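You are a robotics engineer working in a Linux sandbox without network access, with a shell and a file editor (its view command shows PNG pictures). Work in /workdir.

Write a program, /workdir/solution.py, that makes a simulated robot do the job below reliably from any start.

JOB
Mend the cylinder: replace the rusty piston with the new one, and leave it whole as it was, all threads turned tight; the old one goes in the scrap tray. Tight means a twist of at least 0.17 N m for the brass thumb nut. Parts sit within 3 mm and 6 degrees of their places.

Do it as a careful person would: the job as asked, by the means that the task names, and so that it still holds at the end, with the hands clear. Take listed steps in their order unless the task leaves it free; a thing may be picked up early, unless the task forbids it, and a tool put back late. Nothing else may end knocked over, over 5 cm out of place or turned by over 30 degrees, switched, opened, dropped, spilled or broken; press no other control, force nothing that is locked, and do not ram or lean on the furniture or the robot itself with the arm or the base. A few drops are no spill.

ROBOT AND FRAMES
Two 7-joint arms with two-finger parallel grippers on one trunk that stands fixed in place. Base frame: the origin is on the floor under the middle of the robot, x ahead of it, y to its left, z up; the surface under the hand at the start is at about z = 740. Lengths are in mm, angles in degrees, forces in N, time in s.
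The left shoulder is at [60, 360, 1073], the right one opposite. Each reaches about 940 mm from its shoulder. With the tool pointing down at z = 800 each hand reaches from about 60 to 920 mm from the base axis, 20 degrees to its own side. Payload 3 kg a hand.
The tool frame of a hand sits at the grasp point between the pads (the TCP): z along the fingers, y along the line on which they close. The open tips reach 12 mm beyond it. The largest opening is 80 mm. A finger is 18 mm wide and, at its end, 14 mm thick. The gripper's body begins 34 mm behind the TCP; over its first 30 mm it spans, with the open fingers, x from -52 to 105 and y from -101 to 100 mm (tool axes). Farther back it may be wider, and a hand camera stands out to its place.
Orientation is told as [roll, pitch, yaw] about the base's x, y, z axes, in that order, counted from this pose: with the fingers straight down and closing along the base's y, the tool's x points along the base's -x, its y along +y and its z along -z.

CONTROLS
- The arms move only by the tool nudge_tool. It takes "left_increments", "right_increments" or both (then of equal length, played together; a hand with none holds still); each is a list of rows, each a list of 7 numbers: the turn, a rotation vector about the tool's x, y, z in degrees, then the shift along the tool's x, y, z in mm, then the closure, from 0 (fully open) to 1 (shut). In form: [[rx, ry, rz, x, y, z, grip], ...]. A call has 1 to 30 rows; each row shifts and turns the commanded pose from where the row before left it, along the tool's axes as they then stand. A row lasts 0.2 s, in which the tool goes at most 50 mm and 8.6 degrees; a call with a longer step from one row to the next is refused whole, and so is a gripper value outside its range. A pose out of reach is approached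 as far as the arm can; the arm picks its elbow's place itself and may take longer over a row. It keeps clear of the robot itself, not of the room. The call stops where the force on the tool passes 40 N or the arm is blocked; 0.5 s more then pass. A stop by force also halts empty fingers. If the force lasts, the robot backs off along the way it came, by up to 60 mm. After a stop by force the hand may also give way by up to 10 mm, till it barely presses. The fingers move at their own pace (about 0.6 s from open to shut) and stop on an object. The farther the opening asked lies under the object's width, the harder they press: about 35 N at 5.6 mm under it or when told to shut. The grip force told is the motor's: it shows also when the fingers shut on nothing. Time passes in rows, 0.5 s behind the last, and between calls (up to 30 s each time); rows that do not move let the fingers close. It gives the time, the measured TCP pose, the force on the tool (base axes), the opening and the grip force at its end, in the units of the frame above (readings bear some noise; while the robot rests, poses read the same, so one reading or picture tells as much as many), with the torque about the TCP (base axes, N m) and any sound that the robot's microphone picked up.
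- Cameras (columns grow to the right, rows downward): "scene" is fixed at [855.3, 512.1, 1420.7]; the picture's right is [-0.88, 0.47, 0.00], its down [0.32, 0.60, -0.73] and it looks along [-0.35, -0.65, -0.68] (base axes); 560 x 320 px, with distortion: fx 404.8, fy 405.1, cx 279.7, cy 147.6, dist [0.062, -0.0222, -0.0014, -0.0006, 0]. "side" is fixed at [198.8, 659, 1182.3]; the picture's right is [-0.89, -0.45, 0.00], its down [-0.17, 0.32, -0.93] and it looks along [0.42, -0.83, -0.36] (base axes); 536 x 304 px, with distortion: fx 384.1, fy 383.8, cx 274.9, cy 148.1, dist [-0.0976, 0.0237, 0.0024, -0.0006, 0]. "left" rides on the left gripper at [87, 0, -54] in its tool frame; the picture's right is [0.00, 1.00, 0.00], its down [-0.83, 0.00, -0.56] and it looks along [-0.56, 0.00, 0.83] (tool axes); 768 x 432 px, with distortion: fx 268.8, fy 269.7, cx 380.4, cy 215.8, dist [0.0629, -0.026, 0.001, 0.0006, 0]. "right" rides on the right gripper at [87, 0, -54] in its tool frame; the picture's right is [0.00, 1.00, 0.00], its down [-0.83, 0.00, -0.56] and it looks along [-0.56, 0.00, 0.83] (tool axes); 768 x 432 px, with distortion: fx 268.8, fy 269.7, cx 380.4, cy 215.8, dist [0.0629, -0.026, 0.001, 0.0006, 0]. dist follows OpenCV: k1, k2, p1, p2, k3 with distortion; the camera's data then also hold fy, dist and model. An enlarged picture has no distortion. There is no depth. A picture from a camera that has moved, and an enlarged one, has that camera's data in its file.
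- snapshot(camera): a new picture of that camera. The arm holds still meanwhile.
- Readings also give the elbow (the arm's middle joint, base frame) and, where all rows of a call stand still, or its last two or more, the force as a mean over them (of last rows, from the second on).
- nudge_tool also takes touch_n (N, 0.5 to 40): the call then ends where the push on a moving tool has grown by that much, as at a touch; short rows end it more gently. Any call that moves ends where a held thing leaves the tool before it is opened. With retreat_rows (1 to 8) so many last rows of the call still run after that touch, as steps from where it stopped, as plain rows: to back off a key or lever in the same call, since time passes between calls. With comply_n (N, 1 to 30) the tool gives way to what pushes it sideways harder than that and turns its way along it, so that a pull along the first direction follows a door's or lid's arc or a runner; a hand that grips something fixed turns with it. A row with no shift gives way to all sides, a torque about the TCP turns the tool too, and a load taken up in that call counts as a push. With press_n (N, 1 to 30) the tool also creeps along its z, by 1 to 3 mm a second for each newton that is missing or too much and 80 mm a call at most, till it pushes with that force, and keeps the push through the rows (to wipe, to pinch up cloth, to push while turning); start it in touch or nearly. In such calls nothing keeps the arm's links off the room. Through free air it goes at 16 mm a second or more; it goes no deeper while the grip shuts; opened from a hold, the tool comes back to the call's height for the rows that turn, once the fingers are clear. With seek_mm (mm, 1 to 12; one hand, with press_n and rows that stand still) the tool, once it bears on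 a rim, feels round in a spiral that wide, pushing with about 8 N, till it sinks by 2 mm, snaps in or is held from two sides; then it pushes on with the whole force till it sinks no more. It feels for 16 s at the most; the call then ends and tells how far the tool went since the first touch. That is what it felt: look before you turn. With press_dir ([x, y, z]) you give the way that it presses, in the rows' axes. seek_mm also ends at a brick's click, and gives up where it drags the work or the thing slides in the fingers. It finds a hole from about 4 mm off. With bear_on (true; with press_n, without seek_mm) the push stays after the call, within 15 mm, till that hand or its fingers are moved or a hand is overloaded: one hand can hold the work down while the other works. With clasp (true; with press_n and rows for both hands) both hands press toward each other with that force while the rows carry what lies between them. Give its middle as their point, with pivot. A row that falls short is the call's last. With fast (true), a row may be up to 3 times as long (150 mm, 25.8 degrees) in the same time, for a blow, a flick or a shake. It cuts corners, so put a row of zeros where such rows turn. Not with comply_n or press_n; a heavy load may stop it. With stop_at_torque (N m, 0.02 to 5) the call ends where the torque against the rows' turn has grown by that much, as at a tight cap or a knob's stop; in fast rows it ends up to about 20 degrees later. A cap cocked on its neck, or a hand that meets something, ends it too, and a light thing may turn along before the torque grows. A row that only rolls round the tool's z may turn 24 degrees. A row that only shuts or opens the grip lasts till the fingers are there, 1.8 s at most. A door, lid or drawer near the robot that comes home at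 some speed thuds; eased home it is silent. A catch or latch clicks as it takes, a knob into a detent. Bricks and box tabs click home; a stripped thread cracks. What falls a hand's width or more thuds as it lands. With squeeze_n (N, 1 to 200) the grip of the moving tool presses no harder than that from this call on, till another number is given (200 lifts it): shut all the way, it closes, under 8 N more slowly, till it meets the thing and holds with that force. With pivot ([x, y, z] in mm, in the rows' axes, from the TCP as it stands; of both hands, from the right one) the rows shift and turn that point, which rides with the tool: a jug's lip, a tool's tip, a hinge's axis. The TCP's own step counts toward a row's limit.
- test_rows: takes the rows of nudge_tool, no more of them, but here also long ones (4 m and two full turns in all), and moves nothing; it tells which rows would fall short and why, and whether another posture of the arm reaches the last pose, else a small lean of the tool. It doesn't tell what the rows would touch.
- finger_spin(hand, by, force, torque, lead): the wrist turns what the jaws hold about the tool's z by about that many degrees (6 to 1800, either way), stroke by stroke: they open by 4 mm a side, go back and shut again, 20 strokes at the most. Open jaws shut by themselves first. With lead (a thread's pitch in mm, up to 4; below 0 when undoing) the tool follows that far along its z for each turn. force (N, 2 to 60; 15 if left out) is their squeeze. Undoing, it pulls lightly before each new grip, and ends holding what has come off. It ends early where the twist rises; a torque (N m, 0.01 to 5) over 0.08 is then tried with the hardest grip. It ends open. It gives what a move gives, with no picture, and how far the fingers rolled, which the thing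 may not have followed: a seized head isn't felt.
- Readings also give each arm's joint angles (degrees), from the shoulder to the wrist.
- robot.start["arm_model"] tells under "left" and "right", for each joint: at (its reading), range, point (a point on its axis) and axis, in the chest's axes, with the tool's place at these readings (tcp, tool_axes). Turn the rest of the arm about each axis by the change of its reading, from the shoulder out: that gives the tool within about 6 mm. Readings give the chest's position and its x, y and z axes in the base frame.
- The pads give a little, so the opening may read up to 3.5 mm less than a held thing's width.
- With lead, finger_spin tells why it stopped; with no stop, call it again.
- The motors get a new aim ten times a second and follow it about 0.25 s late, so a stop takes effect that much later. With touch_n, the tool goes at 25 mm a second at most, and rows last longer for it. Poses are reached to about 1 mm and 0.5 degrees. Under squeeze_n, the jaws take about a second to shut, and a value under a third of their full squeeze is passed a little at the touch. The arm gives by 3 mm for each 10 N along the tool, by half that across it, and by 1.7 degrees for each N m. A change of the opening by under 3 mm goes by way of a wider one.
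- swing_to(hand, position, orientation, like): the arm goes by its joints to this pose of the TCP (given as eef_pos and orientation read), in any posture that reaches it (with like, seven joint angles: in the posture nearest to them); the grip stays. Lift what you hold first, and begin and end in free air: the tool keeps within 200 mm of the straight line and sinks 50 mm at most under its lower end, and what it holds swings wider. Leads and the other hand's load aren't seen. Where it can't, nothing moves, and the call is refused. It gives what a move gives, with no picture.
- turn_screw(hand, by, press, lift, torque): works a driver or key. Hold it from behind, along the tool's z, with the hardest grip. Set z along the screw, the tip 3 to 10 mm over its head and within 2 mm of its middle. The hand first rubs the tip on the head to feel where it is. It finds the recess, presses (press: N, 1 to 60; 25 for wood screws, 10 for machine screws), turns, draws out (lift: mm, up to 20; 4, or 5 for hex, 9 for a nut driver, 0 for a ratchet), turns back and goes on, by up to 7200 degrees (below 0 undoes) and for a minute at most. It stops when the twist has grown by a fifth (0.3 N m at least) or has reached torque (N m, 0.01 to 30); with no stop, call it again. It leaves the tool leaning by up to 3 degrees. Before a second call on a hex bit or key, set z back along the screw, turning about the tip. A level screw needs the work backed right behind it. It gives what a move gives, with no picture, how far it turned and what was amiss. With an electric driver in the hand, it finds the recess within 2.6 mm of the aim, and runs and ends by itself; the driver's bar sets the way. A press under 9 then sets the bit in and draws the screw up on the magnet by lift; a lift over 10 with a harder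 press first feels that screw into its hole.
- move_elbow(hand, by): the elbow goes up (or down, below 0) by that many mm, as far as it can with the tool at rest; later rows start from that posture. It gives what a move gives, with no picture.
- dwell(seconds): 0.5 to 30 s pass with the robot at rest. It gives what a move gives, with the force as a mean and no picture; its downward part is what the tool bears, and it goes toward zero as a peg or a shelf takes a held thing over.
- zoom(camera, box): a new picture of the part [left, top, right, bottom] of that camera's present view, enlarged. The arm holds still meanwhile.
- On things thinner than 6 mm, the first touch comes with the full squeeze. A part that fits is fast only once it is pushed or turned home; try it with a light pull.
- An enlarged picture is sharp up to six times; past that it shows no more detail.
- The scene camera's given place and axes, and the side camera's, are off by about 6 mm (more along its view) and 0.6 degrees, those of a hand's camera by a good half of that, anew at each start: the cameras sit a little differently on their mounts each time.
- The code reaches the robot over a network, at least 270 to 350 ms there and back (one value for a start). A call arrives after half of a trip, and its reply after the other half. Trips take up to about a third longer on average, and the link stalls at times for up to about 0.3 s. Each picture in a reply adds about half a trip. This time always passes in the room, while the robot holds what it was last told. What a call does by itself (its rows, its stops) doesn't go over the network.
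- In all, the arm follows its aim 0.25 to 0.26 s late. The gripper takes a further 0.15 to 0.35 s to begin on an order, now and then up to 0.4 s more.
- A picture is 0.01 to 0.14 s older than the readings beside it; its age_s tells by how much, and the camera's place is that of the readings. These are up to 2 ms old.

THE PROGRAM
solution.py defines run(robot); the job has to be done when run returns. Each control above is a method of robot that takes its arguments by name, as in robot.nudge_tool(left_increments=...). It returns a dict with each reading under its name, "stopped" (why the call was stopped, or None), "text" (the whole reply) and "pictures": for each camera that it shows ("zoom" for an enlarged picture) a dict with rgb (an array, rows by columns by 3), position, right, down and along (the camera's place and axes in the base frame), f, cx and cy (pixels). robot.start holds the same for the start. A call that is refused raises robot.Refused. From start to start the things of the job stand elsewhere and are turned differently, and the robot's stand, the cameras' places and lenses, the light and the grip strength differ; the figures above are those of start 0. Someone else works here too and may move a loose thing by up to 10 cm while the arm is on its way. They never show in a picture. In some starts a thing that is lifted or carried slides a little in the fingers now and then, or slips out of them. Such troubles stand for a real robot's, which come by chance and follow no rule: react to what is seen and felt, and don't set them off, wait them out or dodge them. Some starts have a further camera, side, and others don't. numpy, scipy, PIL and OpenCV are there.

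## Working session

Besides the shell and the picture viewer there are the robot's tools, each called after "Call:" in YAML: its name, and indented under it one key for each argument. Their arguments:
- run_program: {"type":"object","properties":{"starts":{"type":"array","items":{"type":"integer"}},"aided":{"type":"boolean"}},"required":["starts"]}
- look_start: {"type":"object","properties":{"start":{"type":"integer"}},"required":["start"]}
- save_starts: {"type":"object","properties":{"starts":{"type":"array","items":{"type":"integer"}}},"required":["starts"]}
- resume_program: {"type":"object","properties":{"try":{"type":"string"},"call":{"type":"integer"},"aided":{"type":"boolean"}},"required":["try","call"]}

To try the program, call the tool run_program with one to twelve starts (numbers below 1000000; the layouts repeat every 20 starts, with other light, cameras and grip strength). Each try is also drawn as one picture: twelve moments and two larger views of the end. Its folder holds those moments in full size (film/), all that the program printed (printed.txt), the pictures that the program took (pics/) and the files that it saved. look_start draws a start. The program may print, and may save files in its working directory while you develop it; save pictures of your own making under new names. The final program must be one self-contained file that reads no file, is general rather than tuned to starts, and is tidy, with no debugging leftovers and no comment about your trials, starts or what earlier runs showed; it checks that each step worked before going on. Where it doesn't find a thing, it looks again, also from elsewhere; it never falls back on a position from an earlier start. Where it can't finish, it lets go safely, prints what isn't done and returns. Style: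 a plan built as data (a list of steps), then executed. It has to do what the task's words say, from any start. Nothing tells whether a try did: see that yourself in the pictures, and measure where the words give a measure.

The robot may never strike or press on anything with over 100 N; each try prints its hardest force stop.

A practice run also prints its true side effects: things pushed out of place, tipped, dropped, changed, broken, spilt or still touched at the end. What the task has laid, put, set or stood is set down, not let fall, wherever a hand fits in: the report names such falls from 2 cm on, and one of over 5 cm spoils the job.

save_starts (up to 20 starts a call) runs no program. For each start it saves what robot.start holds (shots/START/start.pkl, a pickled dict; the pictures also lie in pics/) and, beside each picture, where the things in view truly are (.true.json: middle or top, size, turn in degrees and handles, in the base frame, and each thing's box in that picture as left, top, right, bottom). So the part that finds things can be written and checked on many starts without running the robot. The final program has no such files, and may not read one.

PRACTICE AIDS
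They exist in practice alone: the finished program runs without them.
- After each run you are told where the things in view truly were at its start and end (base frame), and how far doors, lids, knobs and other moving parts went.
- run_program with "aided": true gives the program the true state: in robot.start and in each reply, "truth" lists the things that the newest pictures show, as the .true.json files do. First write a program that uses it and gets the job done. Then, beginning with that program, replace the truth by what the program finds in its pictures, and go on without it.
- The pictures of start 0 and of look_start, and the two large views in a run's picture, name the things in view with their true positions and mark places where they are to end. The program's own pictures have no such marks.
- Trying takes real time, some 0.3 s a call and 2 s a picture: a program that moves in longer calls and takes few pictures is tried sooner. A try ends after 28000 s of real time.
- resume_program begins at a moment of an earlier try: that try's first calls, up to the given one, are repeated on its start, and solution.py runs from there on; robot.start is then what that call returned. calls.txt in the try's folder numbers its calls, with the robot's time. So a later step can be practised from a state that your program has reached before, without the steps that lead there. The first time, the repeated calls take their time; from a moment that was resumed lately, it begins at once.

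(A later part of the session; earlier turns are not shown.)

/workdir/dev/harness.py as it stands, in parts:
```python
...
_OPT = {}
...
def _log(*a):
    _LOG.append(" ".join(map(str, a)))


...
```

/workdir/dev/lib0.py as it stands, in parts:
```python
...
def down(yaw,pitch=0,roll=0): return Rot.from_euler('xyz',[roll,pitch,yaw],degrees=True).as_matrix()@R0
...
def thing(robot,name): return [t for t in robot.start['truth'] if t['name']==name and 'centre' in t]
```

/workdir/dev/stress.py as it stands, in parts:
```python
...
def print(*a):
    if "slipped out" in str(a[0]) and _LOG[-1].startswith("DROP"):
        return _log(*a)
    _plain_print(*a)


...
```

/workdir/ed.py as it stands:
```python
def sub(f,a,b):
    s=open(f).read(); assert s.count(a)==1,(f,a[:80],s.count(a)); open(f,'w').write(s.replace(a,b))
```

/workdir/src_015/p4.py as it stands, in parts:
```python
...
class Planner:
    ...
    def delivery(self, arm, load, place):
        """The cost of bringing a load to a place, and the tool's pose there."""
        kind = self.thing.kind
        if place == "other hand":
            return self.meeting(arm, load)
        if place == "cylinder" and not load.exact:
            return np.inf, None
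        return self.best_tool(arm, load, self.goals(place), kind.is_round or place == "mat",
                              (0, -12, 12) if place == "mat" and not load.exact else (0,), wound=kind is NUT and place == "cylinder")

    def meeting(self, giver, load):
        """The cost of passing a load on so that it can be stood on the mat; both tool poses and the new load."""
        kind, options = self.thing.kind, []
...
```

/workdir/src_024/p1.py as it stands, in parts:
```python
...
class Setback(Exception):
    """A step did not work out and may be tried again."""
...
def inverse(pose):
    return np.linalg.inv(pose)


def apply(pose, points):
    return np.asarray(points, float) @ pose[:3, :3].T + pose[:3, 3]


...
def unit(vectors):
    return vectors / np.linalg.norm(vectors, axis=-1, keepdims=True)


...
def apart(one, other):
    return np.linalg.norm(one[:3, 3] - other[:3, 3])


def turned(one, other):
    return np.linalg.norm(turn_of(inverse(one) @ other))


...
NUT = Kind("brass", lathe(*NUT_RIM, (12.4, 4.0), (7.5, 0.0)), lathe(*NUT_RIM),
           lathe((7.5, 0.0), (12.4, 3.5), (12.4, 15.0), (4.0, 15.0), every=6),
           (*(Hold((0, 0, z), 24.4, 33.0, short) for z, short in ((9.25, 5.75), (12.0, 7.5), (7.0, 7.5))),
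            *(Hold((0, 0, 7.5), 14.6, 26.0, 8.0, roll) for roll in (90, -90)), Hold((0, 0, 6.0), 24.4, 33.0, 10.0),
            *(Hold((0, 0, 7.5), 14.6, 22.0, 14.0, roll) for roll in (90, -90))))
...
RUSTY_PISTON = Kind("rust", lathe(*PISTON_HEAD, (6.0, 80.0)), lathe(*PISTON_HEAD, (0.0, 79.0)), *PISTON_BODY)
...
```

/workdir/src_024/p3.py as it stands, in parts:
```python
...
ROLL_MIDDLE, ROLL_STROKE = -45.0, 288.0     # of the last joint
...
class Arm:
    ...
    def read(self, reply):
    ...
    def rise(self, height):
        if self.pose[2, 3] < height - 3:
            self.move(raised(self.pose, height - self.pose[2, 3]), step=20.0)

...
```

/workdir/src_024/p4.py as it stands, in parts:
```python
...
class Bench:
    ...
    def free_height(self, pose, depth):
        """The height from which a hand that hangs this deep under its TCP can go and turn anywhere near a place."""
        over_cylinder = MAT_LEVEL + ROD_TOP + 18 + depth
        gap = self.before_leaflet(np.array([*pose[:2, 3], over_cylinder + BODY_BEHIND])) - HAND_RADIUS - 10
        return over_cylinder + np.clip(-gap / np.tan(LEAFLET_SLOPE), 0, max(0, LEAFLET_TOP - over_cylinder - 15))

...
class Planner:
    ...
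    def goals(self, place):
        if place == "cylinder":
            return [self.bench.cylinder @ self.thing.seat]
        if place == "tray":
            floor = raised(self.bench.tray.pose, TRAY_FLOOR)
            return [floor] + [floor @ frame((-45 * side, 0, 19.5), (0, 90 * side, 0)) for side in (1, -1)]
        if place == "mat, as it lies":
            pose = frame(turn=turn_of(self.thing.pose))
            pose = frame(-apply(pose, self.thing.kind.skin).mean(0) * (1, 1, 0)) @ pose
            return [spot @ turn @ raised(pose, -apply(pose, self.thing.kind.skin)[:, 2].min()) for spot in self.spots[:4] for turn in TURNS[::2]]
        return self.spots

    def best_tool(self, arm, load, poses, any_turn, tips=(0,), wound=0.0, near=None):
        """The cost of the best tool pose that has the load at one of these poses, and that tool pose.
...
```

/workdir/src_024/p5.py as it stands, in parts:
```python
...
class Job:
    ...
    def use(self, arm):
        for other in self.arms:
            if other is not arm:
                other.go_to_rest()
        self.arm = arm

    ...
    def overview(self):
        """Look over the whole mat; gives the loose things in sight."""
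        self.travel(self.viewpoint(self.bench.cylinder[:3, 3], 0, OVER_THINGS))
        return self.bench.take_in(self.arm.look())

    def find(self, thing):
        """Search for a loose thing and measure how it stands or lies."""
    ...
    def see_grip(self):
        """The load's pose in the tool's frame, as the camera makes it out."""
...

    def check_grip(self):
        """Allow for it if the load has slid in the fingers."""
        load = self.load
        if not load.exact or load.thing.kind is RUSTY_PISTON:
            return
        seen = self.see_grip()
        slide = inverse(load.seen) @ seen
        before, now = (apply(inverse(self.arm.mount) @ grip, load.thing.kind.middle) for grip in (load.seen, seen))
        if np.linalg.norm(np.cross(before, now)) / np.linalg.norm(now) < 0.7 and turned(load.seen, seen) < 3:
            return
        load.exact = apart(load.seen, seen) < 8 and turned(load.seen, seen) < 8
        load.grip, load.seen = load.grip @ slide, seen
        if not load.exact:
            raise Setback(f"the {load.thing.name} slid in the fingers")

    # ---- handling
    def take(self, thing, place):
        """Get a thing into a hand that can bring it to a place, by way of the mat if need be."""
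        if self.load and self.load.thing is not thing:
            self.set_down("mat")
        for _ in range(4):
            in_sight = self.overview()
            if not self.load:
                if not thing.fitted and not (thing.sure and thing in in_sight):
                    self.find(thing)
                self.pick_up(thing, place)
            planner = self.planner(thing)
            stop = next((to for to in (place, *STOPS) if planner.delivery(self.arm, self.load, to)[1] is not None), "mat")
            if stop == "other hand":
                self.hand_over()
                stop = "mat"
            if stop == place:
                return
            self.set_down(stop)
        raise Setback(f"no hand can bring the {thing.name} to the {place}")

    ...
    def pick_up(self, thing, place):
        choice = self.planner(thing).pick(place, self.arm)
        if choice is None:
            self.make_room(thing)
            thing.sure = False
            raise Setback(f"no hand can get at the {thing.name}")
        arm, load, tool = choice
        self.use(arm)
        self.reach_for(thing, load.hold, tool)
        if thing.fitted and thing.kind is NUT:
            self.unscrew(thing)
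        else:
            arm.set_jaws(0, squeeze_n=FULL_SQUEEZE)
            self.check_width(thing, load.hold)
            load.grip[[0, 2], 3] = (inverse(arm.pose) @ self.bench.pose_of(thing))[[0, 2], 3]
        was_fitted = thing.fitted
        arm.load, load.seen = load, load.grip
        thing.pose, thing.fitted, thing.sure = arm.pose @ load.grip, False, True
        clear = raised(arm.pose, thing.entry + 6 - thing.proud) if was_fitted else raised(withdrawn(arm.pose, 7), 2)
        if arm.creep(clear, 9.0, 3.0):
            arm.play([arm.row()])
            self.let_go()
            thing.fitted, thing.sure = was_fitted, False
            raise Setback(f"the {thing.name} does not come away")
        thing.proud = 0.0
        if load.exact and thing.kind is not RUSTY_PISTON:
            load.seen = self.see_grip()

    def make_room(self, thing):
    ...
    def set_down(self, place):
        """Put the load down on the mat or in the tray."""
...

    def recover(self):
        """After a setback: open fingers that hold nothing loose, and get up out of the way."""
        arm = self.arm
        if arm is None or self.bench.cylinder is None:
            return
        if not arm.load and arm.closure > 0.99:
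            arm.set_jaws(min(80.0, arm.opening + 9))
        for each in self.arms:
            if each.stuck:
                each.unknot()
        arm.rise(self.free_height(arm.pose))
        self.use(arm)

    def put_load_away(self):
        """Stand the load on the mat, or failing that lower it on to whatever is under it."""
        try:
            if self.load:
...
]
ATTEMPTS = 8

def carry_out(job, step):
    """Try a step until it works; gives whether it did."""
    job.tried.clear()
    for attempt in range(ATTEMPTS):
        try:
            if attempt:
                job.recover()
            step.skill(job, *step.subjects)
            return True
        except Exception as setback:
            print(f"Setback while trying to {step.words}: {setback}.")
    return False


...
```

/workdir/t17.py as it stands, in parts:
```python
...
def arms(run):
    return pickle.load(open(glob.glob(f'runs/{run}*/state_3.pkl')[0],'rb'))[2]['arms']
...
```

```bash
cd /workdir && for s in 122 126 127 128 129; do echo "=== $s"; grep -n -B8 -A22 "^Setback" runs/025_start$s/log.txt | cut -c1-200 | sed 's/ J\[.*\] E\[[^]]*\]//' ; done
```

```text
=== 122
207-  #131 zoom {'camera': 'right', 'box': [224, 0, 602, 355]}
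208-     fit_plate: 80.0 [649.9    0.51 752.  ] yaw -122.59 tilt 0.0 d [-0.13  0.35] 0.16 
209-  #132 t338.4 r n9 {'touch_n': 6.0} p[650.3, -1.1, 872.4] o[0.3, -0.1, 72.3] F[-0.3, -0.3, 0.1] Tz0.01 op34.4
210-  #133 t340.6 r n3 {'touch_n': 6.0} p[650.1, 1.7, 858.5] o[-0.2, 0.0, 72.2] F[0.0, -0.1, 0.2] Tz0.01 op34.4
211-  #134 t341.7 r n1 {'touch_n': 6.0} p[649.9, 0.6, 857.9] o[-0.2, 0.0, 72.3] F[-0.3, 0.1, 0.7] Tz0.05 op34.4
212-  #135 t343.1 r n1 {'squeeze_n': 200.0} p[649.9, 0.7, 857.9] o[-0.2, 0.0, 72.3] F[-0.16, -0.14, 0.02] Tz0.03 op11.3
213-  #136 t347.5 r n18 {'touch_n': 9.0} p[650.9, 1.0, 909.9] o[-0.2, 0.0, 72.3] F[0.0, 0.1, -1.5] Tz0.02 op11.3
214-  #137 t351.9 r n17  p[711.5, -230.3, 876.0] o[0.4, 0.3, 74.7] F[0.0, 0.4, 0.1] Tz0.02 op0.0 STOP stopped in row 17 (right hand): the held thing l
215:Setback while trying to put the rusty piston in the tray: the rusty piston slipped out of the fingers.
216-  #138 t353.4 r n1  p[711.5, -230.2, 876.0] o[0.4, 0.3, 74.7] F[-0.15, 0.02, -0.1] Tz-0.01 op10.0
217-  #139 t354.6 r n2  p[711.4, -231.1, 912.2] o[0.4, 0.3, 74.7] F[1.2, -0.3, -0.8] Tz0.02 op10.0
218-  #140 t358.1 r n13  p[600.8, -170.1, 1009.4] o[0.1, 0.0, -28.9] F[-0.9, -0.8, -0.9] Tz0.02 op10.0
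219-  #141 snapshot {'camera': 'right'}
220-     candidates: rusty piston  
221-  #142 t361.8 r n11  p[633.0, -328.7, 1007.9] o[-0.2, 0.1, 51.4] F[-0.5, 0.5, -0.9] Tz0.0 op10.0
222-  #143 snapshot {'camera': 'right'}
223-     candidates: rusty piston [ 709. -242.  768.] 
224-  #144 t365.7 r n12  p[672.4, -211.7, 910.2] o[-0.1, -0.1, -39.8] F[-0.2, 0.3, -0.4] Tz-0.01 op10.0
225-  #145 zoom {'camera': 'right', 'box': [301, 136, 454, 274]}
226-  #146 t368.4 r n7  p[663.7, -249.6, 909.7] o[0.4, 0.0, 10.5] F[0.1, 0.1, 0.7] Tz0.0 op10.0
227-  #147 zoom {'camera': 'right', 'box': [299, 135, 453, 273]}
228-  #148 t371.2 r n7  p[685.1, -282.7, 910.5] o[0.0, 0.1, 60.4] F[0.9, 0.2, -0.6] Tz-0.03 op10.0
229-  #149 zoom {'camera': 'right', 'box': [301, 136, 454, 274]}
230-     fit_outline: rust n3 [ 699.29 -231.92  761.1 ] yaw 0.00 tilt 0.0 miss 4.60 d [-8.32  9.46 32.78] 
231-     measure: rust n3 [ 690.81 -219.29  780.76] yaw -59.07 tilt 101.5 axis [ 0.5  -0.84 -0.2 ] (5.6s)
232-     settle: rusty piston fitted False proud 0.0 [ 690.81 -219.29  780.76] yaw -59.07 tilt 101.5 
233-     pick: rusty piston -> tray: right [ 710.48 -252.13  775.47] tyaw 120.9 lean 1.5 hold (0, 0, 39.0) short 2.5 exact False grip turn [  -0. -100.   -0.] (1.9s)
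234-  #150 t381.6 r n8  p[545.4, -66.0, 1008.4] o[-0.1, -0.2, 31.3] F[0.1, -0.8, -1.0] Tz0.0 op10.0
235-  #151 snapshot {'camera': 'right'}
236-     fit_plate: 80.0 [650.04   0.34 752.  ] yaw -122.70 tilt 0.0 d [0.   0.17] 0.04 
237-     take_in: first nut [581. 171. 752.]; second nut [ 540. -151.  752.]; cover [699. 169. 752.]; scrap tray [ 711. -234.  752.]; rusty piston [ 691. -219.  781.]; new piston [679. 280. 752.] 
=== 126
244-  #156 t375.1 l n8 {'touch_n': 6.0} p[598.2, 385.7, 838.8] o[0.1, -0.3, -75.1] F[-0.5, -0.6, 0.0] Tz0.01 op34.5
245-  #157 t376.5 l n3 {'touch_n': 6.0} p[598.8, 385.8, 823.6] o[0.0, 0.2, -75.1] F[-0.1, 0.3, 0.7] Tz-0.04 op34.5
246-  #158 t377.9 l n1 {'squeeze_n': 200.0} p[598.7, 386.0, 823.4] o[0.1, 0.2, -75.1] F[0.12, 0.0, 0.3] Tz0.0 op11.7
247-  #159 t379.3 l n3 {'touch_n': 9.0} p[598.6, 386.5, 833.1] o[0.0, 0.2, -75.1] F[-0.1, 0.0, -1.4] Tz0.0 op11.7
248-  #160 zoom {'camera': 'left', 'box': [309, 149, 457, 297]}
249-     fit_outline: blue n1 [598.76 386.37 762.07] yaw -75.10 tilt 0.5 miss 0.15 d [-0.38  0.33  0.34] 
250-     see_grip: [-0.1  -0.28 71.06] vs grip [-0.52  0.   71.4 ] turn [-0.   0.3 -0. ] 
251-  #161 t382.1 l n13  p[586.3, 356.6, 941.1] o[0.1, -0.2, -74.0] F[-1.1, -0.6, 2.1] Tz0.01 op0.0 STOP stopped in row 7 (left hand): the held thing l
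252:Setback while trying to fit the new piston: the new piston slipped out of the fingers.
253-  #162 t383.5 l n1  p[587.2, 357.4, 939.0] o[0.0, -0.1, -74.0] F[0.13, 0.06, 0.1] Tz-0.02 op10.1
254-  #163 t385.9 l n8  p[419.5, 270.9, 1009.8] o[0.2, -0.4, -13.4] F[0.7, 0.0, -0.2] Tz-0.01 op10.1
255-  #164 snapshot {'camera': 'left'}
256-     fit_plate: 80.0 [540.02 239.9  752.  ] yaw -99.44 tilt 0.0 d [-1.11 -0.03] 0.03 
257-     take_in: first nut [601.  70. 752.]; second nut [521.  70. 752.]; cover [421.  49. 752.]; scrap tray [564. -81. 752.]; rusty piston [564. -80. 756.]; new piston [597. 387. 752.]? 
258-  #165 t389.3 l n8  p[505.2, 300.8, 1009.1] o[0.3, 0.5, 42.5] F[-0.9, 0.9, 0.1] Tz0.0 op10.1
259-  #166 snapshot {'camera': 'left'}
260-     candidates: new piston  
261-  #167 t392.8 l n11  p[499.9, 463.4, 1010.4] o[-0.2, -0.2, -37.3] F[-0.4, 0.7, -0.8] Tz-0.02 op10.1
262-  #168 snapshot {'camera': 'left'}
263-     candidates: new piston [597. 387. 760.] 
264-  #169 t396.6 l n12  p[565.0, 347.8, 909.5] o[0.2, -0.5, 53.1] F[-0.6, -0.3, -0.3] Tz-0.01 op10.1
265-  #170 zoom {'camera': 'left', 'box': [275, 109, 482, 293]}
266-  #171 t399.3 l n7  p[546.4, 385.3, 909.5] o[-0.2, -0.2, 2.6] F[1.2, 0.3, 0.3] Tz0.02 op10.1
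267-  #172 zoom {'camera': 'left', 'box': [278, 111, 485, 294]}
268-  #173 t402.0 l n7  p[562.1, 425.6, 910.2] o[-0.1, 0.0, -47.4] F[-0.2, -0.6, 0.3] Tz0.0 op10.1
269-  #174 zoom {'camera': 'left', 'box': [279, 113, 484, 295]}
270-     fit_outline: blue n3 [596.89 386.97 752.49] yaw 0.00 tilt 0.0 miss 0.24 d [-0.   -0.01  0.73] 
271-     measure: blue n3 [596.89 386.97 752.49] yaw 0.00 tilt 0.0 axis [0. 0. 1.] 
272-     settle: new piston fitted False proud 0.0 [596.89 386.97 752.  ] yaw 0.00 tilt 0.0 
273-     pick: new piston -> cylinder: left [596.89 386.97 824.  ] tyaw -105.0 lean 0.0 hold (0, 0, 72.0) short 0.0 exact True grip turn [0. 0. 0.] 
274-  #175 t404.1 l n1  p[562.2, 425.4, 910.1] o[-0.1, 0.0, -47.2] F[0.01, -0.03, 0.09] Tz-0.03 op34.1
=== 127
378-STEP 10 at call 245: screw on the second nut
379-  #246 t609.2 l n5  p[436.2, 172.9, 1011.0] o[0.0, -0.2, -26.9] F[-0.2, 0.1, -0.3] Tz0.0 op33.0
380-  #247 snapshot {'camera': 'left'}
381-     fit_plate: 80.0 [548.49 112.3  752.  ] yaw -137.03 tilt 0.0 d [-0.83  1.03] 0.34 
382-     take_in: second nut [481. -51. 752.]; scrap tray [ 647. -157.  752.]; rusty piston [ 647. -155.  756.] 
383-     pick: second nut -> cylinder: left [481.11 -51.46 767.  ] tyaw 29.9 lean 0.0 hold (0, 0, 9.25) short 5.75 exact True grip turn [0. 0. 0.] 
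384-  #248 t613.7 l n12  p[479.7, -58.7, 821.6] o[0.1, 0.2, 29.8] F[0.7, 0.6, 0.3] Tz-0.03 op33.0
385-  #249 zoom {'camera': 'left', 'box': [333, 184, 447, 299]}
386:Setback while trying to screw on the second nut: the second nut is not as it was last seen.
387-  #250 t616.2 l n5  p[477.9, -56.7, 910.6] o[0.1, 0.2, 29.8] F[0.3, -0.5, -0.4] Tz0.01 op33.0
388-  #251 t618.7 l n8  p[443.9, 168.3, 1009.2] o[0.1, 0.2, -27.1] F[-0.2, -0.6, -0.4] Tz0.0 op33.0
389-  #252 snapshot {'camera': 'left'}
390-     fit_plate: 80.0 [548.75 112.39 752.  ] yaw -136.92 tilt 0.0 d [-0.57  1.12] 0.46 
391-     take_in: second nut [469.  -4. 752.]?; scrap tray [ 647. -157.  752.]; rusty piston [ 647. -155.  756.] 
392-  #253 t621.9 l n6  p[342.2, -0.8, 1010.2] o[0.1, -0.4, -1.3] F[0.8, 0.6, 0.4] Tz0.0 op33.0
393-  #254 snapshot {'camera': 'left'}
394-     candidates: second nut  
395-  #255 t625.9 l n11  p[452.3, 116.4, 1007.3] o[0.0, 0.1, -82.0] F[-0.7, 0.3, 0.3] Tz0.01 op33.0
396-  #256 snapshot {'camera': 'left'}
397-     candidates: second nut [468.  -4. 761.] 
398-  #257 t630.0 l n12  p[420.6, -9.5, 912.7] o[-0.2, 0.3, 8.8] F[0.9, 0.6, -0.2] Tz-0.02 op33.0
399-  #258 zoom {'camera': 'left', 'box': [343, 180, 416, 249]}
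400-  #259 t632.8 l n7  p[429.6, 30.2, 911.4] o[0.1, 0.0, -42.0] F[-0.5, -0.4, -1.1] Tz0.03 op33.0
401-  #260 zoom {'camera': 'left', 'box': [345, 183, 417, 252]}
402-  #261 t635.8 l n7  p[468.9, 47.6, 909.2] o[-0.1, 0.2, -91.7] F[-0.9, 0.1, -0.5] Tz0.03 op33.0
403-  #262 zoom {'camera': 'left', 'box': [345, 185, 418, 254]}
404-     fit_outline: brass n3 [468.53  -3.26 752.72] yaw 0.00 tilt 0.0 miss 0.21 d [ 0.01 -0.03 -1.54] 
405-     measure: brass n3 [468.53  -3.26 752.72] yaw 0.00 tilt 0.0 axis [0. 0. 1.] 
406-     settle: second nut fitted False proud 0.0 [468.53  -3.26 752.  ] yaw 0.00 tilt 0.0 
407-     pick: second nut -> cylinder: left [468.53  -3.26 767.  ] tyaw 30.0 lean 0.0 hold (0, 0, 9.25) short 5.75 exact True grip turn [0. 0. 0.] 
408-  #263 t641.4 l n20  p[470.9, -2.8, 822.0] o[0.0, -0.1, 30.1] F[-0.2, -1.0, -0.2] Tz-0.01 op33.0
=== 128
101-     turn: -289.5  proud 6.08 twist 0.02 
102-  #67 t176.2 l n4 {'squeeze_n': 200.0} p[700.4, 102.6, 872.7] o[-0.1, 0.2, 77.8] F[0.14, -0.01, -0.46] Tz0.02 op24.0
103-  #68 t177.9 l n4 {'touch_n': 9.0} p[699.9, 102.6, 883.7] o[-0.1, 0.2, 77.8] F[1.0, -0.2, -0.2] Tz0.0 op24.0
104-  #69 zoom {'camera': 'left', 'box': [290, 235, 486, 428]}
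105-     fit_outline: brass n1 [699.54 102.36 868.2 ] yaw 77.71 tilt 0.4 miss 0.06 d [ 0.12 -0.03 -0.47] 
106-     see_grip: [ 0.   -0.13 15.47] vs grip [-0.  0. 15.] turn [-0.    0.13  0.  ] 
107-  #70 t181.3 l n12  p[618.1, 176.6, 847.2] o[-0.2, -0.1, 65.3] F[-0.6, -0.6, -0.5] Tz0.07 op0.0 STOP stopped in row 10 (left hand): the held thing
108-     TEXT time: 181.3 | left joints allow a turn about the tool's z of: [330.0, -70.0] | heard: thud | stopped in row 10 (left hand): the held thing left the tool; the commanded pose is now the me
109:Setback while trying to take off the first nut: the first nut slipped out of the fingers.
110-  #71 t183.1 l n1  p[618.9, 176.4, 847.2] o[-0.2, -0.1, 65.4] F[0.14, -0.03, -0.09] Tz-0.01 op10.1
111-  #72 t184.8 l n4  p[618.6, 175.5, 910.7] o[-0.2, -0.1, 65.4] F[-0.2, 0.3, -0.3] Tz-0.01 op10.1
112-  #73 t186.9 l n6  p[502.8, 130.9, 1009.3] o[0.1, 0.2, 21.8] F[0.3, -0.6, 0.2] Tz0.0 op10.1
113-  #74 snapshot {'camera': 'left'}
114-     candidates: first nut  
115-  #75 t190.9 l n11  p[552.5, 283.3, 1008.7] o[-0.1, -0.2, -58.2] F[0.0, -0.4, -0.5] Tz0.01 op10.1
116-  #76 snapshot {'camera': 'left'}
117-     candidates: first nut [703. 129. 773.] 
118-  #77 t193.8 l n6  p[687.9, 167.9, 912.4] o[0.1, 0.4, -69.7] F[-0.1, -0.1, 0.8] Tz-0.02 op10.1
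119-  #78 zoom {'camera': 'left', 'box': [343, 176, 424, 252]}
120-  #79 t196.5 l n6  p[716.1, 171.1, 908.8] o[0.2, -0.2, -109.8] F[-0.8, -0.1, 0.3] Tz-0.01 op10.1
121-  #80 zoom {'camera': 'left', 'box': [344, 179, 426, 256]}
122-  #81 t199.2 l n6  p[739.3, 152.0, 910.0] o[-0.2, -0.1, -149.8] F[0.5, 0.5, -0.8] Tz-0.01 op10.1
123-  #82 zoom {'camera': 'left', 'box': [344, 177, 426, 254]}
124-     fit_outline: brass n3 [703.21 128.97 763.8 ] yaw 0.00 tilt 0.0 miss 0.27 d [-0.05 -0.13 -1.73] 
125-     measure: brass n3 [703.21 128.97 782.3 ] tyaw -90.0 lean 0.0 axis [ 0. -0. -1.] 
126-     settle: first nut fitted False proud 0.0 [703.21 128.97 783.  ] tyaw -90.0 lean 0.0 
127-  #83 t203.9 l n16  p[587.9, 113.8, 1010.4] o[0.1, -0.5, -24.8] F[-0.3, 0.4, 0.6] Tz-0.01 op10.1
128-  #84 snapshot {'camera': 'left'}
129-     fit_plate: 80.0 [699.94  58.51 752.  ] yaw -89.27 tilt 0.0 d [-0.62 -0.34] 0.12 
130-     take_in: first nut [703. 129. 783.]; scrap tray [ 722. -120.  752.]; new piston [636. 357. 752.] 
131-     pick: first nut -> mat: left [703.21 134.7  785.19] tyaw -90.0 lean 35.0 hold (0, 0, 6.0) short 10.0 exact False grip turn [  -0. -145.   -0.] (4.8s)
=== 129
277-  #177 t424.4 r n3 {'touch_n': 6.0} p[521.7, 150.7, 774.0] o[0.1, 0.3, 89.9] F[-0.4, -1.1, -0.4] Tz0.01 op67.4
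278-  #178 t425.5 r n1 {'touch_n': 6.0} p[520.3, 151.1, 772.5] o[0.1, 0.2, 89.9] F[0.5, -0.2, -0.3] Tz0.06 op67.4
279-  #179 t426.9 r n1 {'squeeze_n': 200.0} p[520.3, 151.0, 772.8] o[-0.1, 0.1, 89.9] F[0.04, 0.05, 0.04] Tz0.0 op49.8
280-  #180 t428.3 r n3 {'touch_n': 9.0} p[520.9, 151.2, 781.6] o[0.0, 0.1, 89.9] F[-0.2, 0.4, -1.9] Tz-0.01 op49.8
281-  #181 zoom {'camera': 'right', 'box': [278, 256, 476, 431]}
282-     fit_outline: brass n1 [520.76 151.41 761.2 ] yaw 89.87 tilt 1.2 miss 0.18 d [-0.06  0.28  0.33] 
283-     see_grip: [-0.28  0.06 20.47] vs grip [ 0.   0.  20.8] turn [ 0.   -1.22 -0.  ] 
284-  #182 t431.6 r n18  p[497.9, 42.7, 839.0] o[-0.1, -0.4, 92.0] F[-0.2, -1.0, 0.6] Tz0.03 op0.0 STOP stopped in row 9 (right hand): the held th
285:Setback while trying to fit the cover: the cover slipped out of the fingers.
286-  #183 t433.0 r n1  p[498.0, 44.4, 838.1] o[-0.1, -0.3, 92.0] F[0.21, 0.07, 0.12] Tz-0.01 op9.8
287-  #184 t434.8 r n4  p[498.6, 45.2, 909.7] o[-0.1, -0.3, 92.0] F[-1.1, 0.3, 0.3] Tz-0.05 op9.8
288-  #185 t437.7 r n9  p[352.0, -197.6, 1009.4] o[0.3, -0.2, 28.8] F[-0.1, 0.2, 0.2] Tz-0.04 op9.8
289-  #186 snapshot {'camera': 'right'}
290-     fit_plate: 80.0 [ 460.37 -138.46  752.  ] yaw 95.30 tilt 0.0 d [-0.81 -0.37] 0.21 
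291-     take_in: first nut [460.  51. 752.]; second nut [379.  49. 752.]; cover [515. 128. 752.]?; scrap tray [ 555. -344.  752.]; rusty piston [ 556. -344.  756.] 
292-  #187 t441.3 r n9  p[388.3, 111.6, 1009.8] o[-0.5, 0.3, 6.9] F[-0.1, 0.1, 0.2] Tz-0.01 op9.8
293-  #188 snapshot {'camera': 'right'}
294-     candidates: cover  
295-  #189 t445.0 r n11  p[509.8, 2.5, 1009.3] o[-0.1, -0.2, 87.1] F[0.4, 0.6, -0.3] Tz-0.02 op9.8
296-  #190 snapshot {'camera': 'right'}
297-     candidates: cover [517. 130. 778.] 
298-  #191 t449.4 r n12  p[476.5, 132.4, 909.5] o[0.1, 0.2, -3.2] F[-0.2, -1.1, -0.6] Tz0.0 op9.8
299-  #192 zoom {'camera': 'right', 'box': [283, 124, 475, 295]}
300-  #193 t452.1 r n7  p[492.0, 102.1, 910.1] o[0.0, -0.1, 47.1] F[-1.6, -0.3, -0.3] Tz-0.02 op9.8
301-  #194 zoom {'camera': 'right', 'box': [283, 119, 477, 291]}
302-  #195 t454.8 r n7  p[521.8, 90.2, 910.7] o[-0.2, 0.2, 97.4] F[-0.1, -0.3, -0.3] Tz0.05 op9.8
303-  #196 zoom {'camera': 'right', 'box': [283, 123, 475, 293]}
304-     fit_outline: brass n3 [516.72 130.7  752.15] yaw 0.00 tilt 0.0 miss 0.35 d [ 0.36 -0.05 -0.39] 
305-     measure: brass n3 [516.59 130.36 752.4 ] yaw 90.68 tilt 0.4 axis [-0.   -0.01  1.  ] (3.3s)
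306-     settle: cover fitted False proud 0.0 [516.59 130.36 752.  ] yaw 90.68 tilt 0.0 
307-     pick: cover -> cylinder: left [516.59 130.36 773.  ] tyaw -89.3 lean 0.0 hold (0, 0, 13.0) short 8.0 exact True grip turn [  0.   0. 180.] 
```

```bash
cd /workdir && cat > t32.py <<'EOF'
import glob,re,numpy as np
rows=[]
for f in sorted(glob.glob('runs/0[12][0-9]_start*/log.txt')):
    if int(f[5:8])<15: continue
    L=open(f).read().split('\n'); first=False; name=None
    for l in L:
        if 'pick:' in l: first=True; name=l.split('pick:')[1].split('->')[0].strip()
        if 'see_grip:' in l and first:
            first=False
            m=re.findall(r'\[([^\]]*)\]',l); a,b,t=[np.array(x.split(),float) for x in m[:3]]
            rows.append((name.split()[-1],f[5:-8],a-b,t))
for k in ('nut','cover','piston'):
    R=[r for r in rows if r[0]==k]; D=np.array([r[2] for r in R]); T=np.array([r[3] for r in R])
    print(k,len(R),'pct50/90/98 |d|',np.percentile(np.linalg.norm(D,axis=1),[50,90,98]).round(2),'turn',np.percentile(np.linalg.norm(T,axis=1),[50,90,98]).round(2))
    for r in R:
        if np.linalg.norm(r[2])>1.6 or np.linalg.norm(r[3])>3: print('   ',r[1],r[2].round(2),r[3].round(1))
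EOF
python3 t32.py; sed -n 262,356p runs/025_start124/log.txt | cut -c1-170 | sed 's/ J\[.*\] E\[[^]]*\]//' | grep -v "^  #.* [lr] n[0-9]*  p"
```

```text
nut 186 pct50/90/98 |d| [0.37 1.05 1.37] turn [0.11 0.2  0.31]
    015_start60 [-0.15 -0.08 -2.25] [-0.  -0.1 -0. ]
    017_start100 [-0.06 -0.27 -1.79] [ 0. -0.  0.]
    025_start124 [ 0.42 -0.08  7.79] [0.  0.8 0. ]
cover 92 pct50/90/98 |d| [0.33 0.6  0.79] turn [0.12 0.44 0.73]
piston 48 pct50/90/98 |d| [0.55 1.12 1.34] turn [0.2  0.61 0.82]
STEP 8 at call 166: fit the cover
  #168 snapshot {'camera': 'right'}
     fit_plate: 80.0 [ 494.9  -128.33  752.  ] yaw -100.14 tilt 0.0 d [-0.23 -0.35] 0.07 
     take_in: first nut [521.  50. 752.]; second nut [ 380. -269.  752.]; cover [539. 170. 752.]; scrap tray [ 544. -334.  752.]; rusty piston [ 547. -329.  756.] 
     pick: cover -> cylinder: right [538.9  169.68 773.  ] tyaw 90.2 lean 0.0 hold (0, 0, 13.0) short 8.0 exact True grip turn [  0.   0. 180.] 
  #171 zoom {'camera': 'right', 'box': [279, 73, 491, 353]}
Setback while trying to fit the cover: the cover is not as it was last seen.
  #174 snapshot {'camera': 'right'}
     fit_plate: 80.0 [ 495.01 -128.19  752.  ] yaw -100.16 tilt 0.0 d [-0.12 -0.21] 0.05 
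     take_in: first nut [521.  50. 752.]; second nut [ 380. -269.  752.]; scrap tray [ 544. -334.  752.]; rusty piston [ 547. -329.  756.] 
  #176 snapshot {'camera': 'right'}
     candidates: cover  
  #178 snapshot {'camera': 'right'}
     candidates: cover [605. 237. 773.] [605. 234. 778.] 
  #181 zoom {'camera': 'left', 'box': [283, 115, 476, 288]}
  #183 zoom {'camera': 'left', 'box': [284, 118, 476, 290]}
  #185 zoom {'camera': 'left', 'box': [285, 118, 477, 290]}
     fit_outline: brass n3 [604.62 236.76 752.29] yaw 0.00 tilt 0.0 miss 0.27 d [ 0.08 -0.01  0.44] 
     measure: brass n3 [604.75 236.69 752.02] yaw 91.83 tilt 1.0 axis [-0.02  0.    1.  ] (3.2s)
     settle: cover fitted False proud 0.0 [604.75 236.69 752.  ] yaw -88.17 tilt 0.0 
     pick: cover -> cylinder: left [604.75 236.69 784.7 ] tyaw 1.8 lean 0.0 hold (0, 0, 23.0) short 9.7 exact False grip turn [ 0.  0. 90.] (2.5s)
  #188 zoom {'camera': 'left', 'box': [217, 121, 545, 293]}
     fit_outline: brass n1 [604.99 236.77 752.  ] yaw -88.17 tilt 0.0 miss 0.13 d [0.24 0.09 0.  ] 
     fit_plate: 58.0 [605.   236.72 752.  ] yaw -87.74 tilt 0.0 d [ 0.   -0.05] 0.43 
  #189 t450.0 l n9 {'touch_n': 6.0} p[606.3, 236.8, 797.6] o[-0.1, 0.2, 2.3] F[0.6, 0.7, 0.5] Tz-0.02 op35.8
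  #190 t451.4 l n3 {'touch_n': 6.0} p[604.5, 236.9, 785.8] o[-0.1, -0.4, 2.3] F[0.2, 0.7, -0.5] Tz0.01 op35.8
  #191 t452.6 l n1 {'squeeze_n': 200.0} p[604.4, 236.8, 786.0] o[-0.1, -0.4, 2.3] F[-0.09, -0.04, 0.39] Tz0.04 op23.3
  #192 t453.9 l n3 {'touch_n': 9.0} p[604.0, 236.9, 793.9] o[-0.1, -0.3, 2.3] F[-0.8, -0.7, -1.9] Tz-0.04 op23.3
     carry: [540. 170. 752.] yaw -90.00 tilt 0.0 
  #194 t458.5 l n6 {'touch_n': 4.0} p[539.8, 170.3, 795.2] o[0.1, 0.2, 0.0] F[-0.3, -1.0, -2.3] Tz0.0 op23.3
  #195 t461.0 l n19 {'touch_n': 3.0} p[539.6, 170.5, 786.1] o[0.1, -0.3, 0.0] F[0.3, 0.5, -2.6] Tz0.03 op23.3 STOP stopped
  #199 snapshot {'camera': 'left'}
     fit_plate: 80.0 [ 494.61 -127.39  752.  ] yaw -100.29 tilt 0.0 d [-0.53  0.59] -0.07 
     take_in: first nut [521.  50. 752.]; second nut [ 380. -269.  752.]; cover [540. 171. 752.]?; scrap tray [ 546. -331.  752.] 
  #201 snapshot {'camera': 'left'}
     candidates: cover  
  #203 snapshot {'camera': 'left'}
     candidates: cover [540. 170. 774.] [540. 171. 778.] 
  #205 zoom {'camera': 'left', 'box': [282, 115, 477, 289]}
  #207 zoom {'camera': 'left', 'box': [284, 116, 478, 289]}
  #209 zoom {'camera': 'left', 'box': [284, 119, 477, 291]}
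     fit_outline: brass n3 [539.85 170.59 752.3 ] yaw 0.00 tilt 0.0 miss 0.29 d [ 0.08 -0.07  0.42] 
     measure: brass n3 [539.84 170.72 752.42] yaw 90.07 tilt 0.6 axis [-0.01  0.    1.  ] (4.5s)
     settle: cover fitted False proud 0.0 [539.84 170.72 752.  ] yaw -89.94 tilt 0.0 
     pick: cover -> cylinder: left [539.84 170.72 773.  ] tyaw -89.9 lean 0.0 hold (0, 0, 13.0) short 8.0 exact True grip turn [0. 0. 0.] 
  #212 zoom {'camera': 'left', 'box': [263, 42, 502, 356]}
     fit_outline: brass n1 [539.67 170.19 752.  ] yaw -89.94 tilt 0.0 miss 0.08 d [-0.17 -0.53  0.  ] 
     fit_plate: 58.0 [539.68 170.17 752.  ] yaw -90.02 tilt 0.0 d [ 0.01 -0.02] -0.08 
  #213 t496.8 l n9 {'touch_n': 6.0} p[539.6, 170.4, 786.3] o[0.1, 0.1, -89.8] F[0.1, 0.6, -0.2] Tz0.02 op68.5
  #214 t498.2 l n3 {'touch_n': 6.0} p[540.4, 170.1, 774.3] o[0.0, -0.4, -90.3] F[0.0, 0.6, 1.1] Tz0.01 op68.5
  #215 t499.2 l n1 {'touch_n': 6.0} p[538.7, 169.7, 773.0] o[0.0, 0.1, -89.9] F[-0.2, 0.4, -0.3] Tz-0.04 op68.5
  #216 t500.2 l n1 {'touch_n': 6.0} p[540.3, 171.0, 773.3] o[0.0, 0.1, -89.8] F[-0.2, 0.1, -0.4] Tz0.0 op68.5
  #217 t502.1 l n1 {'squeeze_n': 200.0} p[539.8, 170.1, 773.2] o[-0.4, 0.1, -89.9] F[-0.18, 0.38, 0.28] Tz-0.02 op49.7
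  #218 t503.4 l n3 {'touch_n': 9.0} p[539.6, 170.4, 781.7] o[-0.4, 0.2, -89.9] F[0.5, -0.3, -2.5] Tz0.02 op49.7
  #219 zoom {'camera': 'left', 'box': [279, 251, 489, 431]}
     fit_outline: brass n1 [539.2  170.39 760.88] yaw -89.90 tilt 0.4 miss 0.04 d [-0.12  0.05  0.6 ] 
     see_grip: [ 0.1  -0.13 20.6 ] vs grip [ 0.05  0.   21.2 ] turn [-0.    0.14  0.  ] 
     carry: [ 495.14 -127.98  828.  ] yaw -100.21 tilt 0.0 
  #221 zoom {'camera': 'left', 'box': [179, 0, 589, 346]}
     fit_plate: 80.0 [ 495.23 -128.34  752.  ] yaw -99.89 tilt 0.0 d [ 0.09 -0.36] 0.32 
  #222 zoom {'camera': 'left', 'box': [277, 252, 489, 431]}
     fit_outline: brass n1 [ 494.35 -126.88  899.59] yaw -100.24 tilt 0.4 miss 0.04 d [-0.02  0.08  0.02] 
     see_grip: [ 0.18 -0.16 20.58] vs grip [ 0.05  0.   21.2 ] turn [-0.    0.28  0.  ] 
  #223 t511.2 l n4 {'touch_n': 6.0} p[495.4, -127.9, 904.9] o[0.0, 0.0, -100.2] F[-0.5, -0.6, -2.0] Tz-0.02 op49.7
  #224 t518.0 l n30 {'touch_n': 5.0} p[495.4, -128.1, 860.3] o[-0.2, -0.1, -100.2] F[-0.4, 0.3, -2.9] Tz0.01 op49.7
  #225 t520.8 l n10 {'touch_n': 5.0} p[495.3, -128.1, 849.3] o[-0.2, 0.0, -100.2] F[-0.6, -1.0, -2.9] Tz0.0 op49.7 STOP s
STEP 9 at call 227: screw on the first nut
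```

```bash
cd /workdir && cat > e_.py <<'EOF'
from ed import sub
sub('src/p4.py','''        if place == "cylinder":
            wound = ROLL_STROKE / 2 * (kind is NUT)
            return self.best_tool(arm, load, self.goals(place) * load.exact, kind.is_round, wound=wound, near=None if wound else near)
''','''        if place == "cylinder" and not load.exact:
            return np.inf, None
        if place == "cylinder" and kind is NUT:
            return self.best_tool(arm, load, self.goals(place), True, wound=ROLL_STROKE / 2)
        if place == "cylinder":
            return self.best_tool(arm, load, self.goals(place), kind.is_round, near=near)
''')
sub('src/p5.py','''    def check_grip(self):
        """Allow for it if the load has slid in the fingers."""
        load = self.load
        if not load.exact or load.thing.kind is RUSTY_PISTON:
            return
        seen = self.see_grip()
        slide = inverse(load.seen) @ seen
        before, now = (apply(inverse(self.arm.mount) @ grip, load.thing.kind.middle) for grip in (load.seen, seen))
        if np.linalg.norm(np.cross(before, now)) / np.linalg.norm(now) < 0.7 and turned(load.seen, seen) < 3:
            return
        load.exact = apart(load.seen, seen) < 8 and turned(load.seen, seen) < 8
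        load.grip, load.seen = load.grip @ slide, seen
        if not load.exact:
            raise Setback(f"the {load.thing.name} slid in the fingers")
''','''    def check_grip(self, first=False):
        """Allow for it if the load has slid in the fingers; at the first look, a little is the camera's own error."""
        load = self.load
        if not load.exact or load.thing.kind is RUSTY_PISTON:
            return
        seen = self.see_grip()
        before, now = (apply(inverse(self.arm.mount) @ grip, load.thing.kind.middle) for grip in (load.seen, seen))
        if np.linalg.norm(np.cross(before, unit(now))) > (1.5 if first else 0.7) or turned(load.seen, seen) > 3:
            load.exact = apart(load.seen, seen) < 6 and turned(load.seen, seen) < 8
            load.grip, load.seen = load.grip @ inverse(load.seen) @ seen, seen
        elif first:
            load.seen = seen
        if not load.exact:
            raise Setback(f"the {load.thing.name} slid in the fingers")
''')
sub('src/p5.py','''        if load.exact and thing.kind is not RUSTY_PISTON:
            load.seen = self.see_grip()
''','''        self.check_grip(first=True)
''')
sub('src/p5.py','''    def recover(self):
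        """After a setback: open fingers that hold nothing loose, and get up out of the way."""
''','''    def recover(self, afresh=False):
        """After a setback: open fingers that hold nothing loose, get up out of the way and, to start afresh, empty them."""
''')
sub('src/p5.py','''        arm.rise(self.free_height(arm.pose))
        self.use(arm)

''','''        arm.rise(self.free_height(arm.pose))
        self.use(arm)
        if afresh and arm.load:
            self.set_down("mat")

''')
sub('src/p5.py','''                job.recover()
''','''                job.recover(afresh=attempt % 3 == 0)
''')
sub('src/p5.py','ATTEMPTS = 8','ATTEMPTS = 10')
EOF
python3 e_.py && cat dev/stress.py
```

```text
# lets go of loads at random moments of a carry, to practise the recovery
_rng = np.random.default_rng(_OPT.get("seed", 0))
_NAMES = {"first nut": "brass thumb nut", "second nut": "brass thumb nut", "cover": "cylinder cover",
          "rusty piston": "rusty piston", "new piston": "new piston"}
_drops = {}
_plain_glide = Arm.glide


def _truth_of(job, thing, near):
    ts = [t for t in _OPT["spy"].last_truth if t["name"] == _NAMES[thing.name] and "centre" in t]
    others = [apply(p, o.kind.middle) for o, p in job.bench.others(thing) if o.kind is thing.kind]
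    ts = [t for t in ts if all(np.linalg.norm(t["centre"] - p) > 8 for p in others)]
    return min(ts, key=lambda t: np.linalg.norm(t["centre"] - near)) if ts else None


def _glide(arm, targets, step=35.0):
    load = arm.load
    key = load and (_OPT["job"].step, load.thing.name)
    if load and _OPT.get("armed") and _drops.get(key, 0) < _OPT.get("most", 1) and _rng.random() < _OPT.get("p", 0.8):
        _drops[key] = _drops.get(key, 0) + 1
        rows = arm.rows_through(targets, step)
        cyl = _OPT["job"].bench.cylinder[:2, 3]
        pose, w = arm.pose, []
        for r in rows:
            pose = pose @ frame(r[3:6], r[:3])
            w.append(1.0 + _OPT.get("near", 1.0) * (np.linalg.norm(pose[:2, 3] - cyl) < 100) * (np.linalg.norm(r[3:5]) > 3))
        k = _rng.choice(len(rows), p=np.array(w) / sum(w))
        k = max(0, k - 1)
        rows = rows[max(0, k + 4 - 30):k + 4] if not arm.play(rows[:max(0, k + 4 - 30)]) else []
        k = min(k, 26)
        for r in rows[k:]:
            r[6] = 1 - (load.hold.width + 7) / 80
        arm.load = None
        arm.play(rows)
        arm.set_jaws(0)
        arm.load = load
        load.thing.pose = arm.pose @ load.grip
        print(f"DROP {load.thing.name} at {apply(inverse(_OPT['job'].bench.cylinder), load.thing.pose[:3, 3]).round()}")
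        arm.lose_load()
    _plain_glide(arm, targets, step)


Arm.glide = _glide
_plain_find, _plain_carry, _plain_out, _plain_print = Job.find, Job.carry, carry_out, print


def print(*a):
    if "slipped out" in str(a[0]) and _LOG[-1].startswith("DROP"):
        return _log(*a)
    _plain_print(*a)


def _carry(job, *a):
    _OPT["armed"] = True
    try:
        return _plain_carry(job, *a)
    finally:
        _OPT["armed"] = False


def _find(job, thing):
    near = thing.pose[:3, 3].copy() if thing.pose is not None else np.array([600., 0, 760])
    try:
        _plain_find(job, thing)
    except Setback:
        job.overview()
        t = _truth_of(job, thing, near)
        print("NOT FOUND", thing.name, t and (t["centre"], t["tilt"], t["yaw"]))
        raise
    t = _truth_of(job, thing, thing.pose[:3, 3])
    middle = apply(thing.pose, (0, 0, {NUT: 7.5, COVER: 13}.get(thing.kind, 47)))
    if t and (job.step, thing.name) in _drops or t and abs(t["tilt"] - tilt_of(thing.pose)) > 4:
        off = np.linalg.norm(middle - t["centre"])
        (print if t["tilt"] > 3 or off > 3 or t["centre"][2] > 803 else _log)(
            f"FOUND #{_OPT['spy'].count} {thing.name} at {apply(inverse(job.bench.cylinder), t['centre']).round()} tilt {t['tilt']}/{tilt_of(thing.pose):.0f} off {off:.1f}")


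def carry_out(job, step):
    _OPT["job"], job.step = job, step.words
    return _plain_out(job, step)


Job.find, Job.carry = _find, _carry


def _before(job):
    global _rng
    _rng = np.random.default_rng(int(abs(job.arms[0].pose[:3, 3]).sum() * 1000) + _OPT.get("seed", 0))


_OPT["before"] = _before
```

```bash
cd /workdir && cat > e_.py <<'EOF'
from ed import sub
sub('src/p5.py','''        for _ in range(4):
            in_sight = self.overview()
            if not self.load:
                if not thing.fitted and not (thing.sure and thing in in_sight):
                    self.find(thing)
                self.pick_up(thing, place)
''','''        if self.load and self.load.exact:
            self.overview()
        for _ in range(4):
            if not self.load:
                in_sight = self.overview()
                if not thing.fitted and not (thing.sure and thing in in_sight):
                    self.find(thing)
                self.pick_up(thing, place)
''')
sub('src/p5.py','''        """After a setback: open fingers that hold nothing loose, get up out of the way and, to start afresh, empty them."""
''','''        """After a setback: open fingers that hold nothing loose and ease the arms; to start afresh, put the load down."""
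''')
sub('src/p5.py','''        arm.rise(self.free_height(arm.pose))
        self.use(arm)
        if afresh and arm.load:
            self.set_down("mat")
''','''        self.use(arm)
        if not arm.load:
            arm.rise(self.free_height(arm.pose))
        elif afresh:
            self.set_down("mat")
''')
EOF
python3 e_.py && cat > dev/fuzz.py <<'EOF'


# raises setbacks in software at random moments, to exercise the retry paths
_fz = {"rng": None, "left": {}, "job": None, "step": None}


def _roll(tag, p):
    job = _fz["job"]
    if job is None or _fz["left"].get(_fz["step"], 0) >= _OPT.get("most", 2) or _fz["rng"].random() > p * _OPT.get("scale", 1.0):
        return False
    _fz["left"][_fz["step"]] = _fz["left"].get(_fz["step"], 0) + 1
    _log(f"FUZZ {tag} #{_OPT['spy'].count}")
    _fz.setdefault("tags", []).append(tag)
    return True


def _wrap(owner, name, p, effect, after=True):
    inner = getattr(owner, name)

    def outer(self, *a, **k):
        if not after and _roll(name, p):
            effect(self, *a)
            raise Setback("fuzz " + name)
        r = inner(self, *a, **k)
        if after and _roll(name, p):
            effect(self, *a)
            raise Setback("fuzz " + name)
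        return r
    setattr(owner, name, outer)


_nothing = lambda *a: None
_wrap(Job, "locate", 0.06, lambda job, thing: setattr(thing, "sure", False))
_wrap(Job, "locate_cylinder", 0.04, _nothing)
_wrap(Job, "see_grip", 0.10, lambda job: setattr(job.load, "exact", np.bool_(False)))
_wrap(Arm, "approach", 0.02, _nothing)
_wrap(Arm, "glide", 0.012, lambda arm, *a: setattr(arm, "stuck", True))
_wrap(Job, "check_width", 0.012, lambda job, thing, hold: setattr(thing, "sure", False))
_wrap(Job, "leave_nut", 0.06, _nothing)
_wrap(Job, "find", 0.05, lambda job, thing: setattr(thing, "sure", False))
_wrap(Arm, "look", 0.008, _nothing)
_plain_out, _plain_print = carry_out, print


def print(*a):
    if "fuzz" in str(a[0]):
        return _log(*a)
    if str(a[0]).startswith(("FINISHED", "Not done")):
        a = (*a, "fuzzed", len(_fz.get("tags", [])))
    _plain_print(*a)


def carry_out(job, step):
    _fz["job"], _fz["step"] = job, step.words
    if _fz["rng"] is None:
        _fz["rng"] = np.random.default_rng(int(abs(job.arms[0].pose[:3, 3]).sum() * 1000))
    return _plain_out(job, step)
EOF
python3 build.py extra=dev/fuzz.py
```

```text
2055 lines
```

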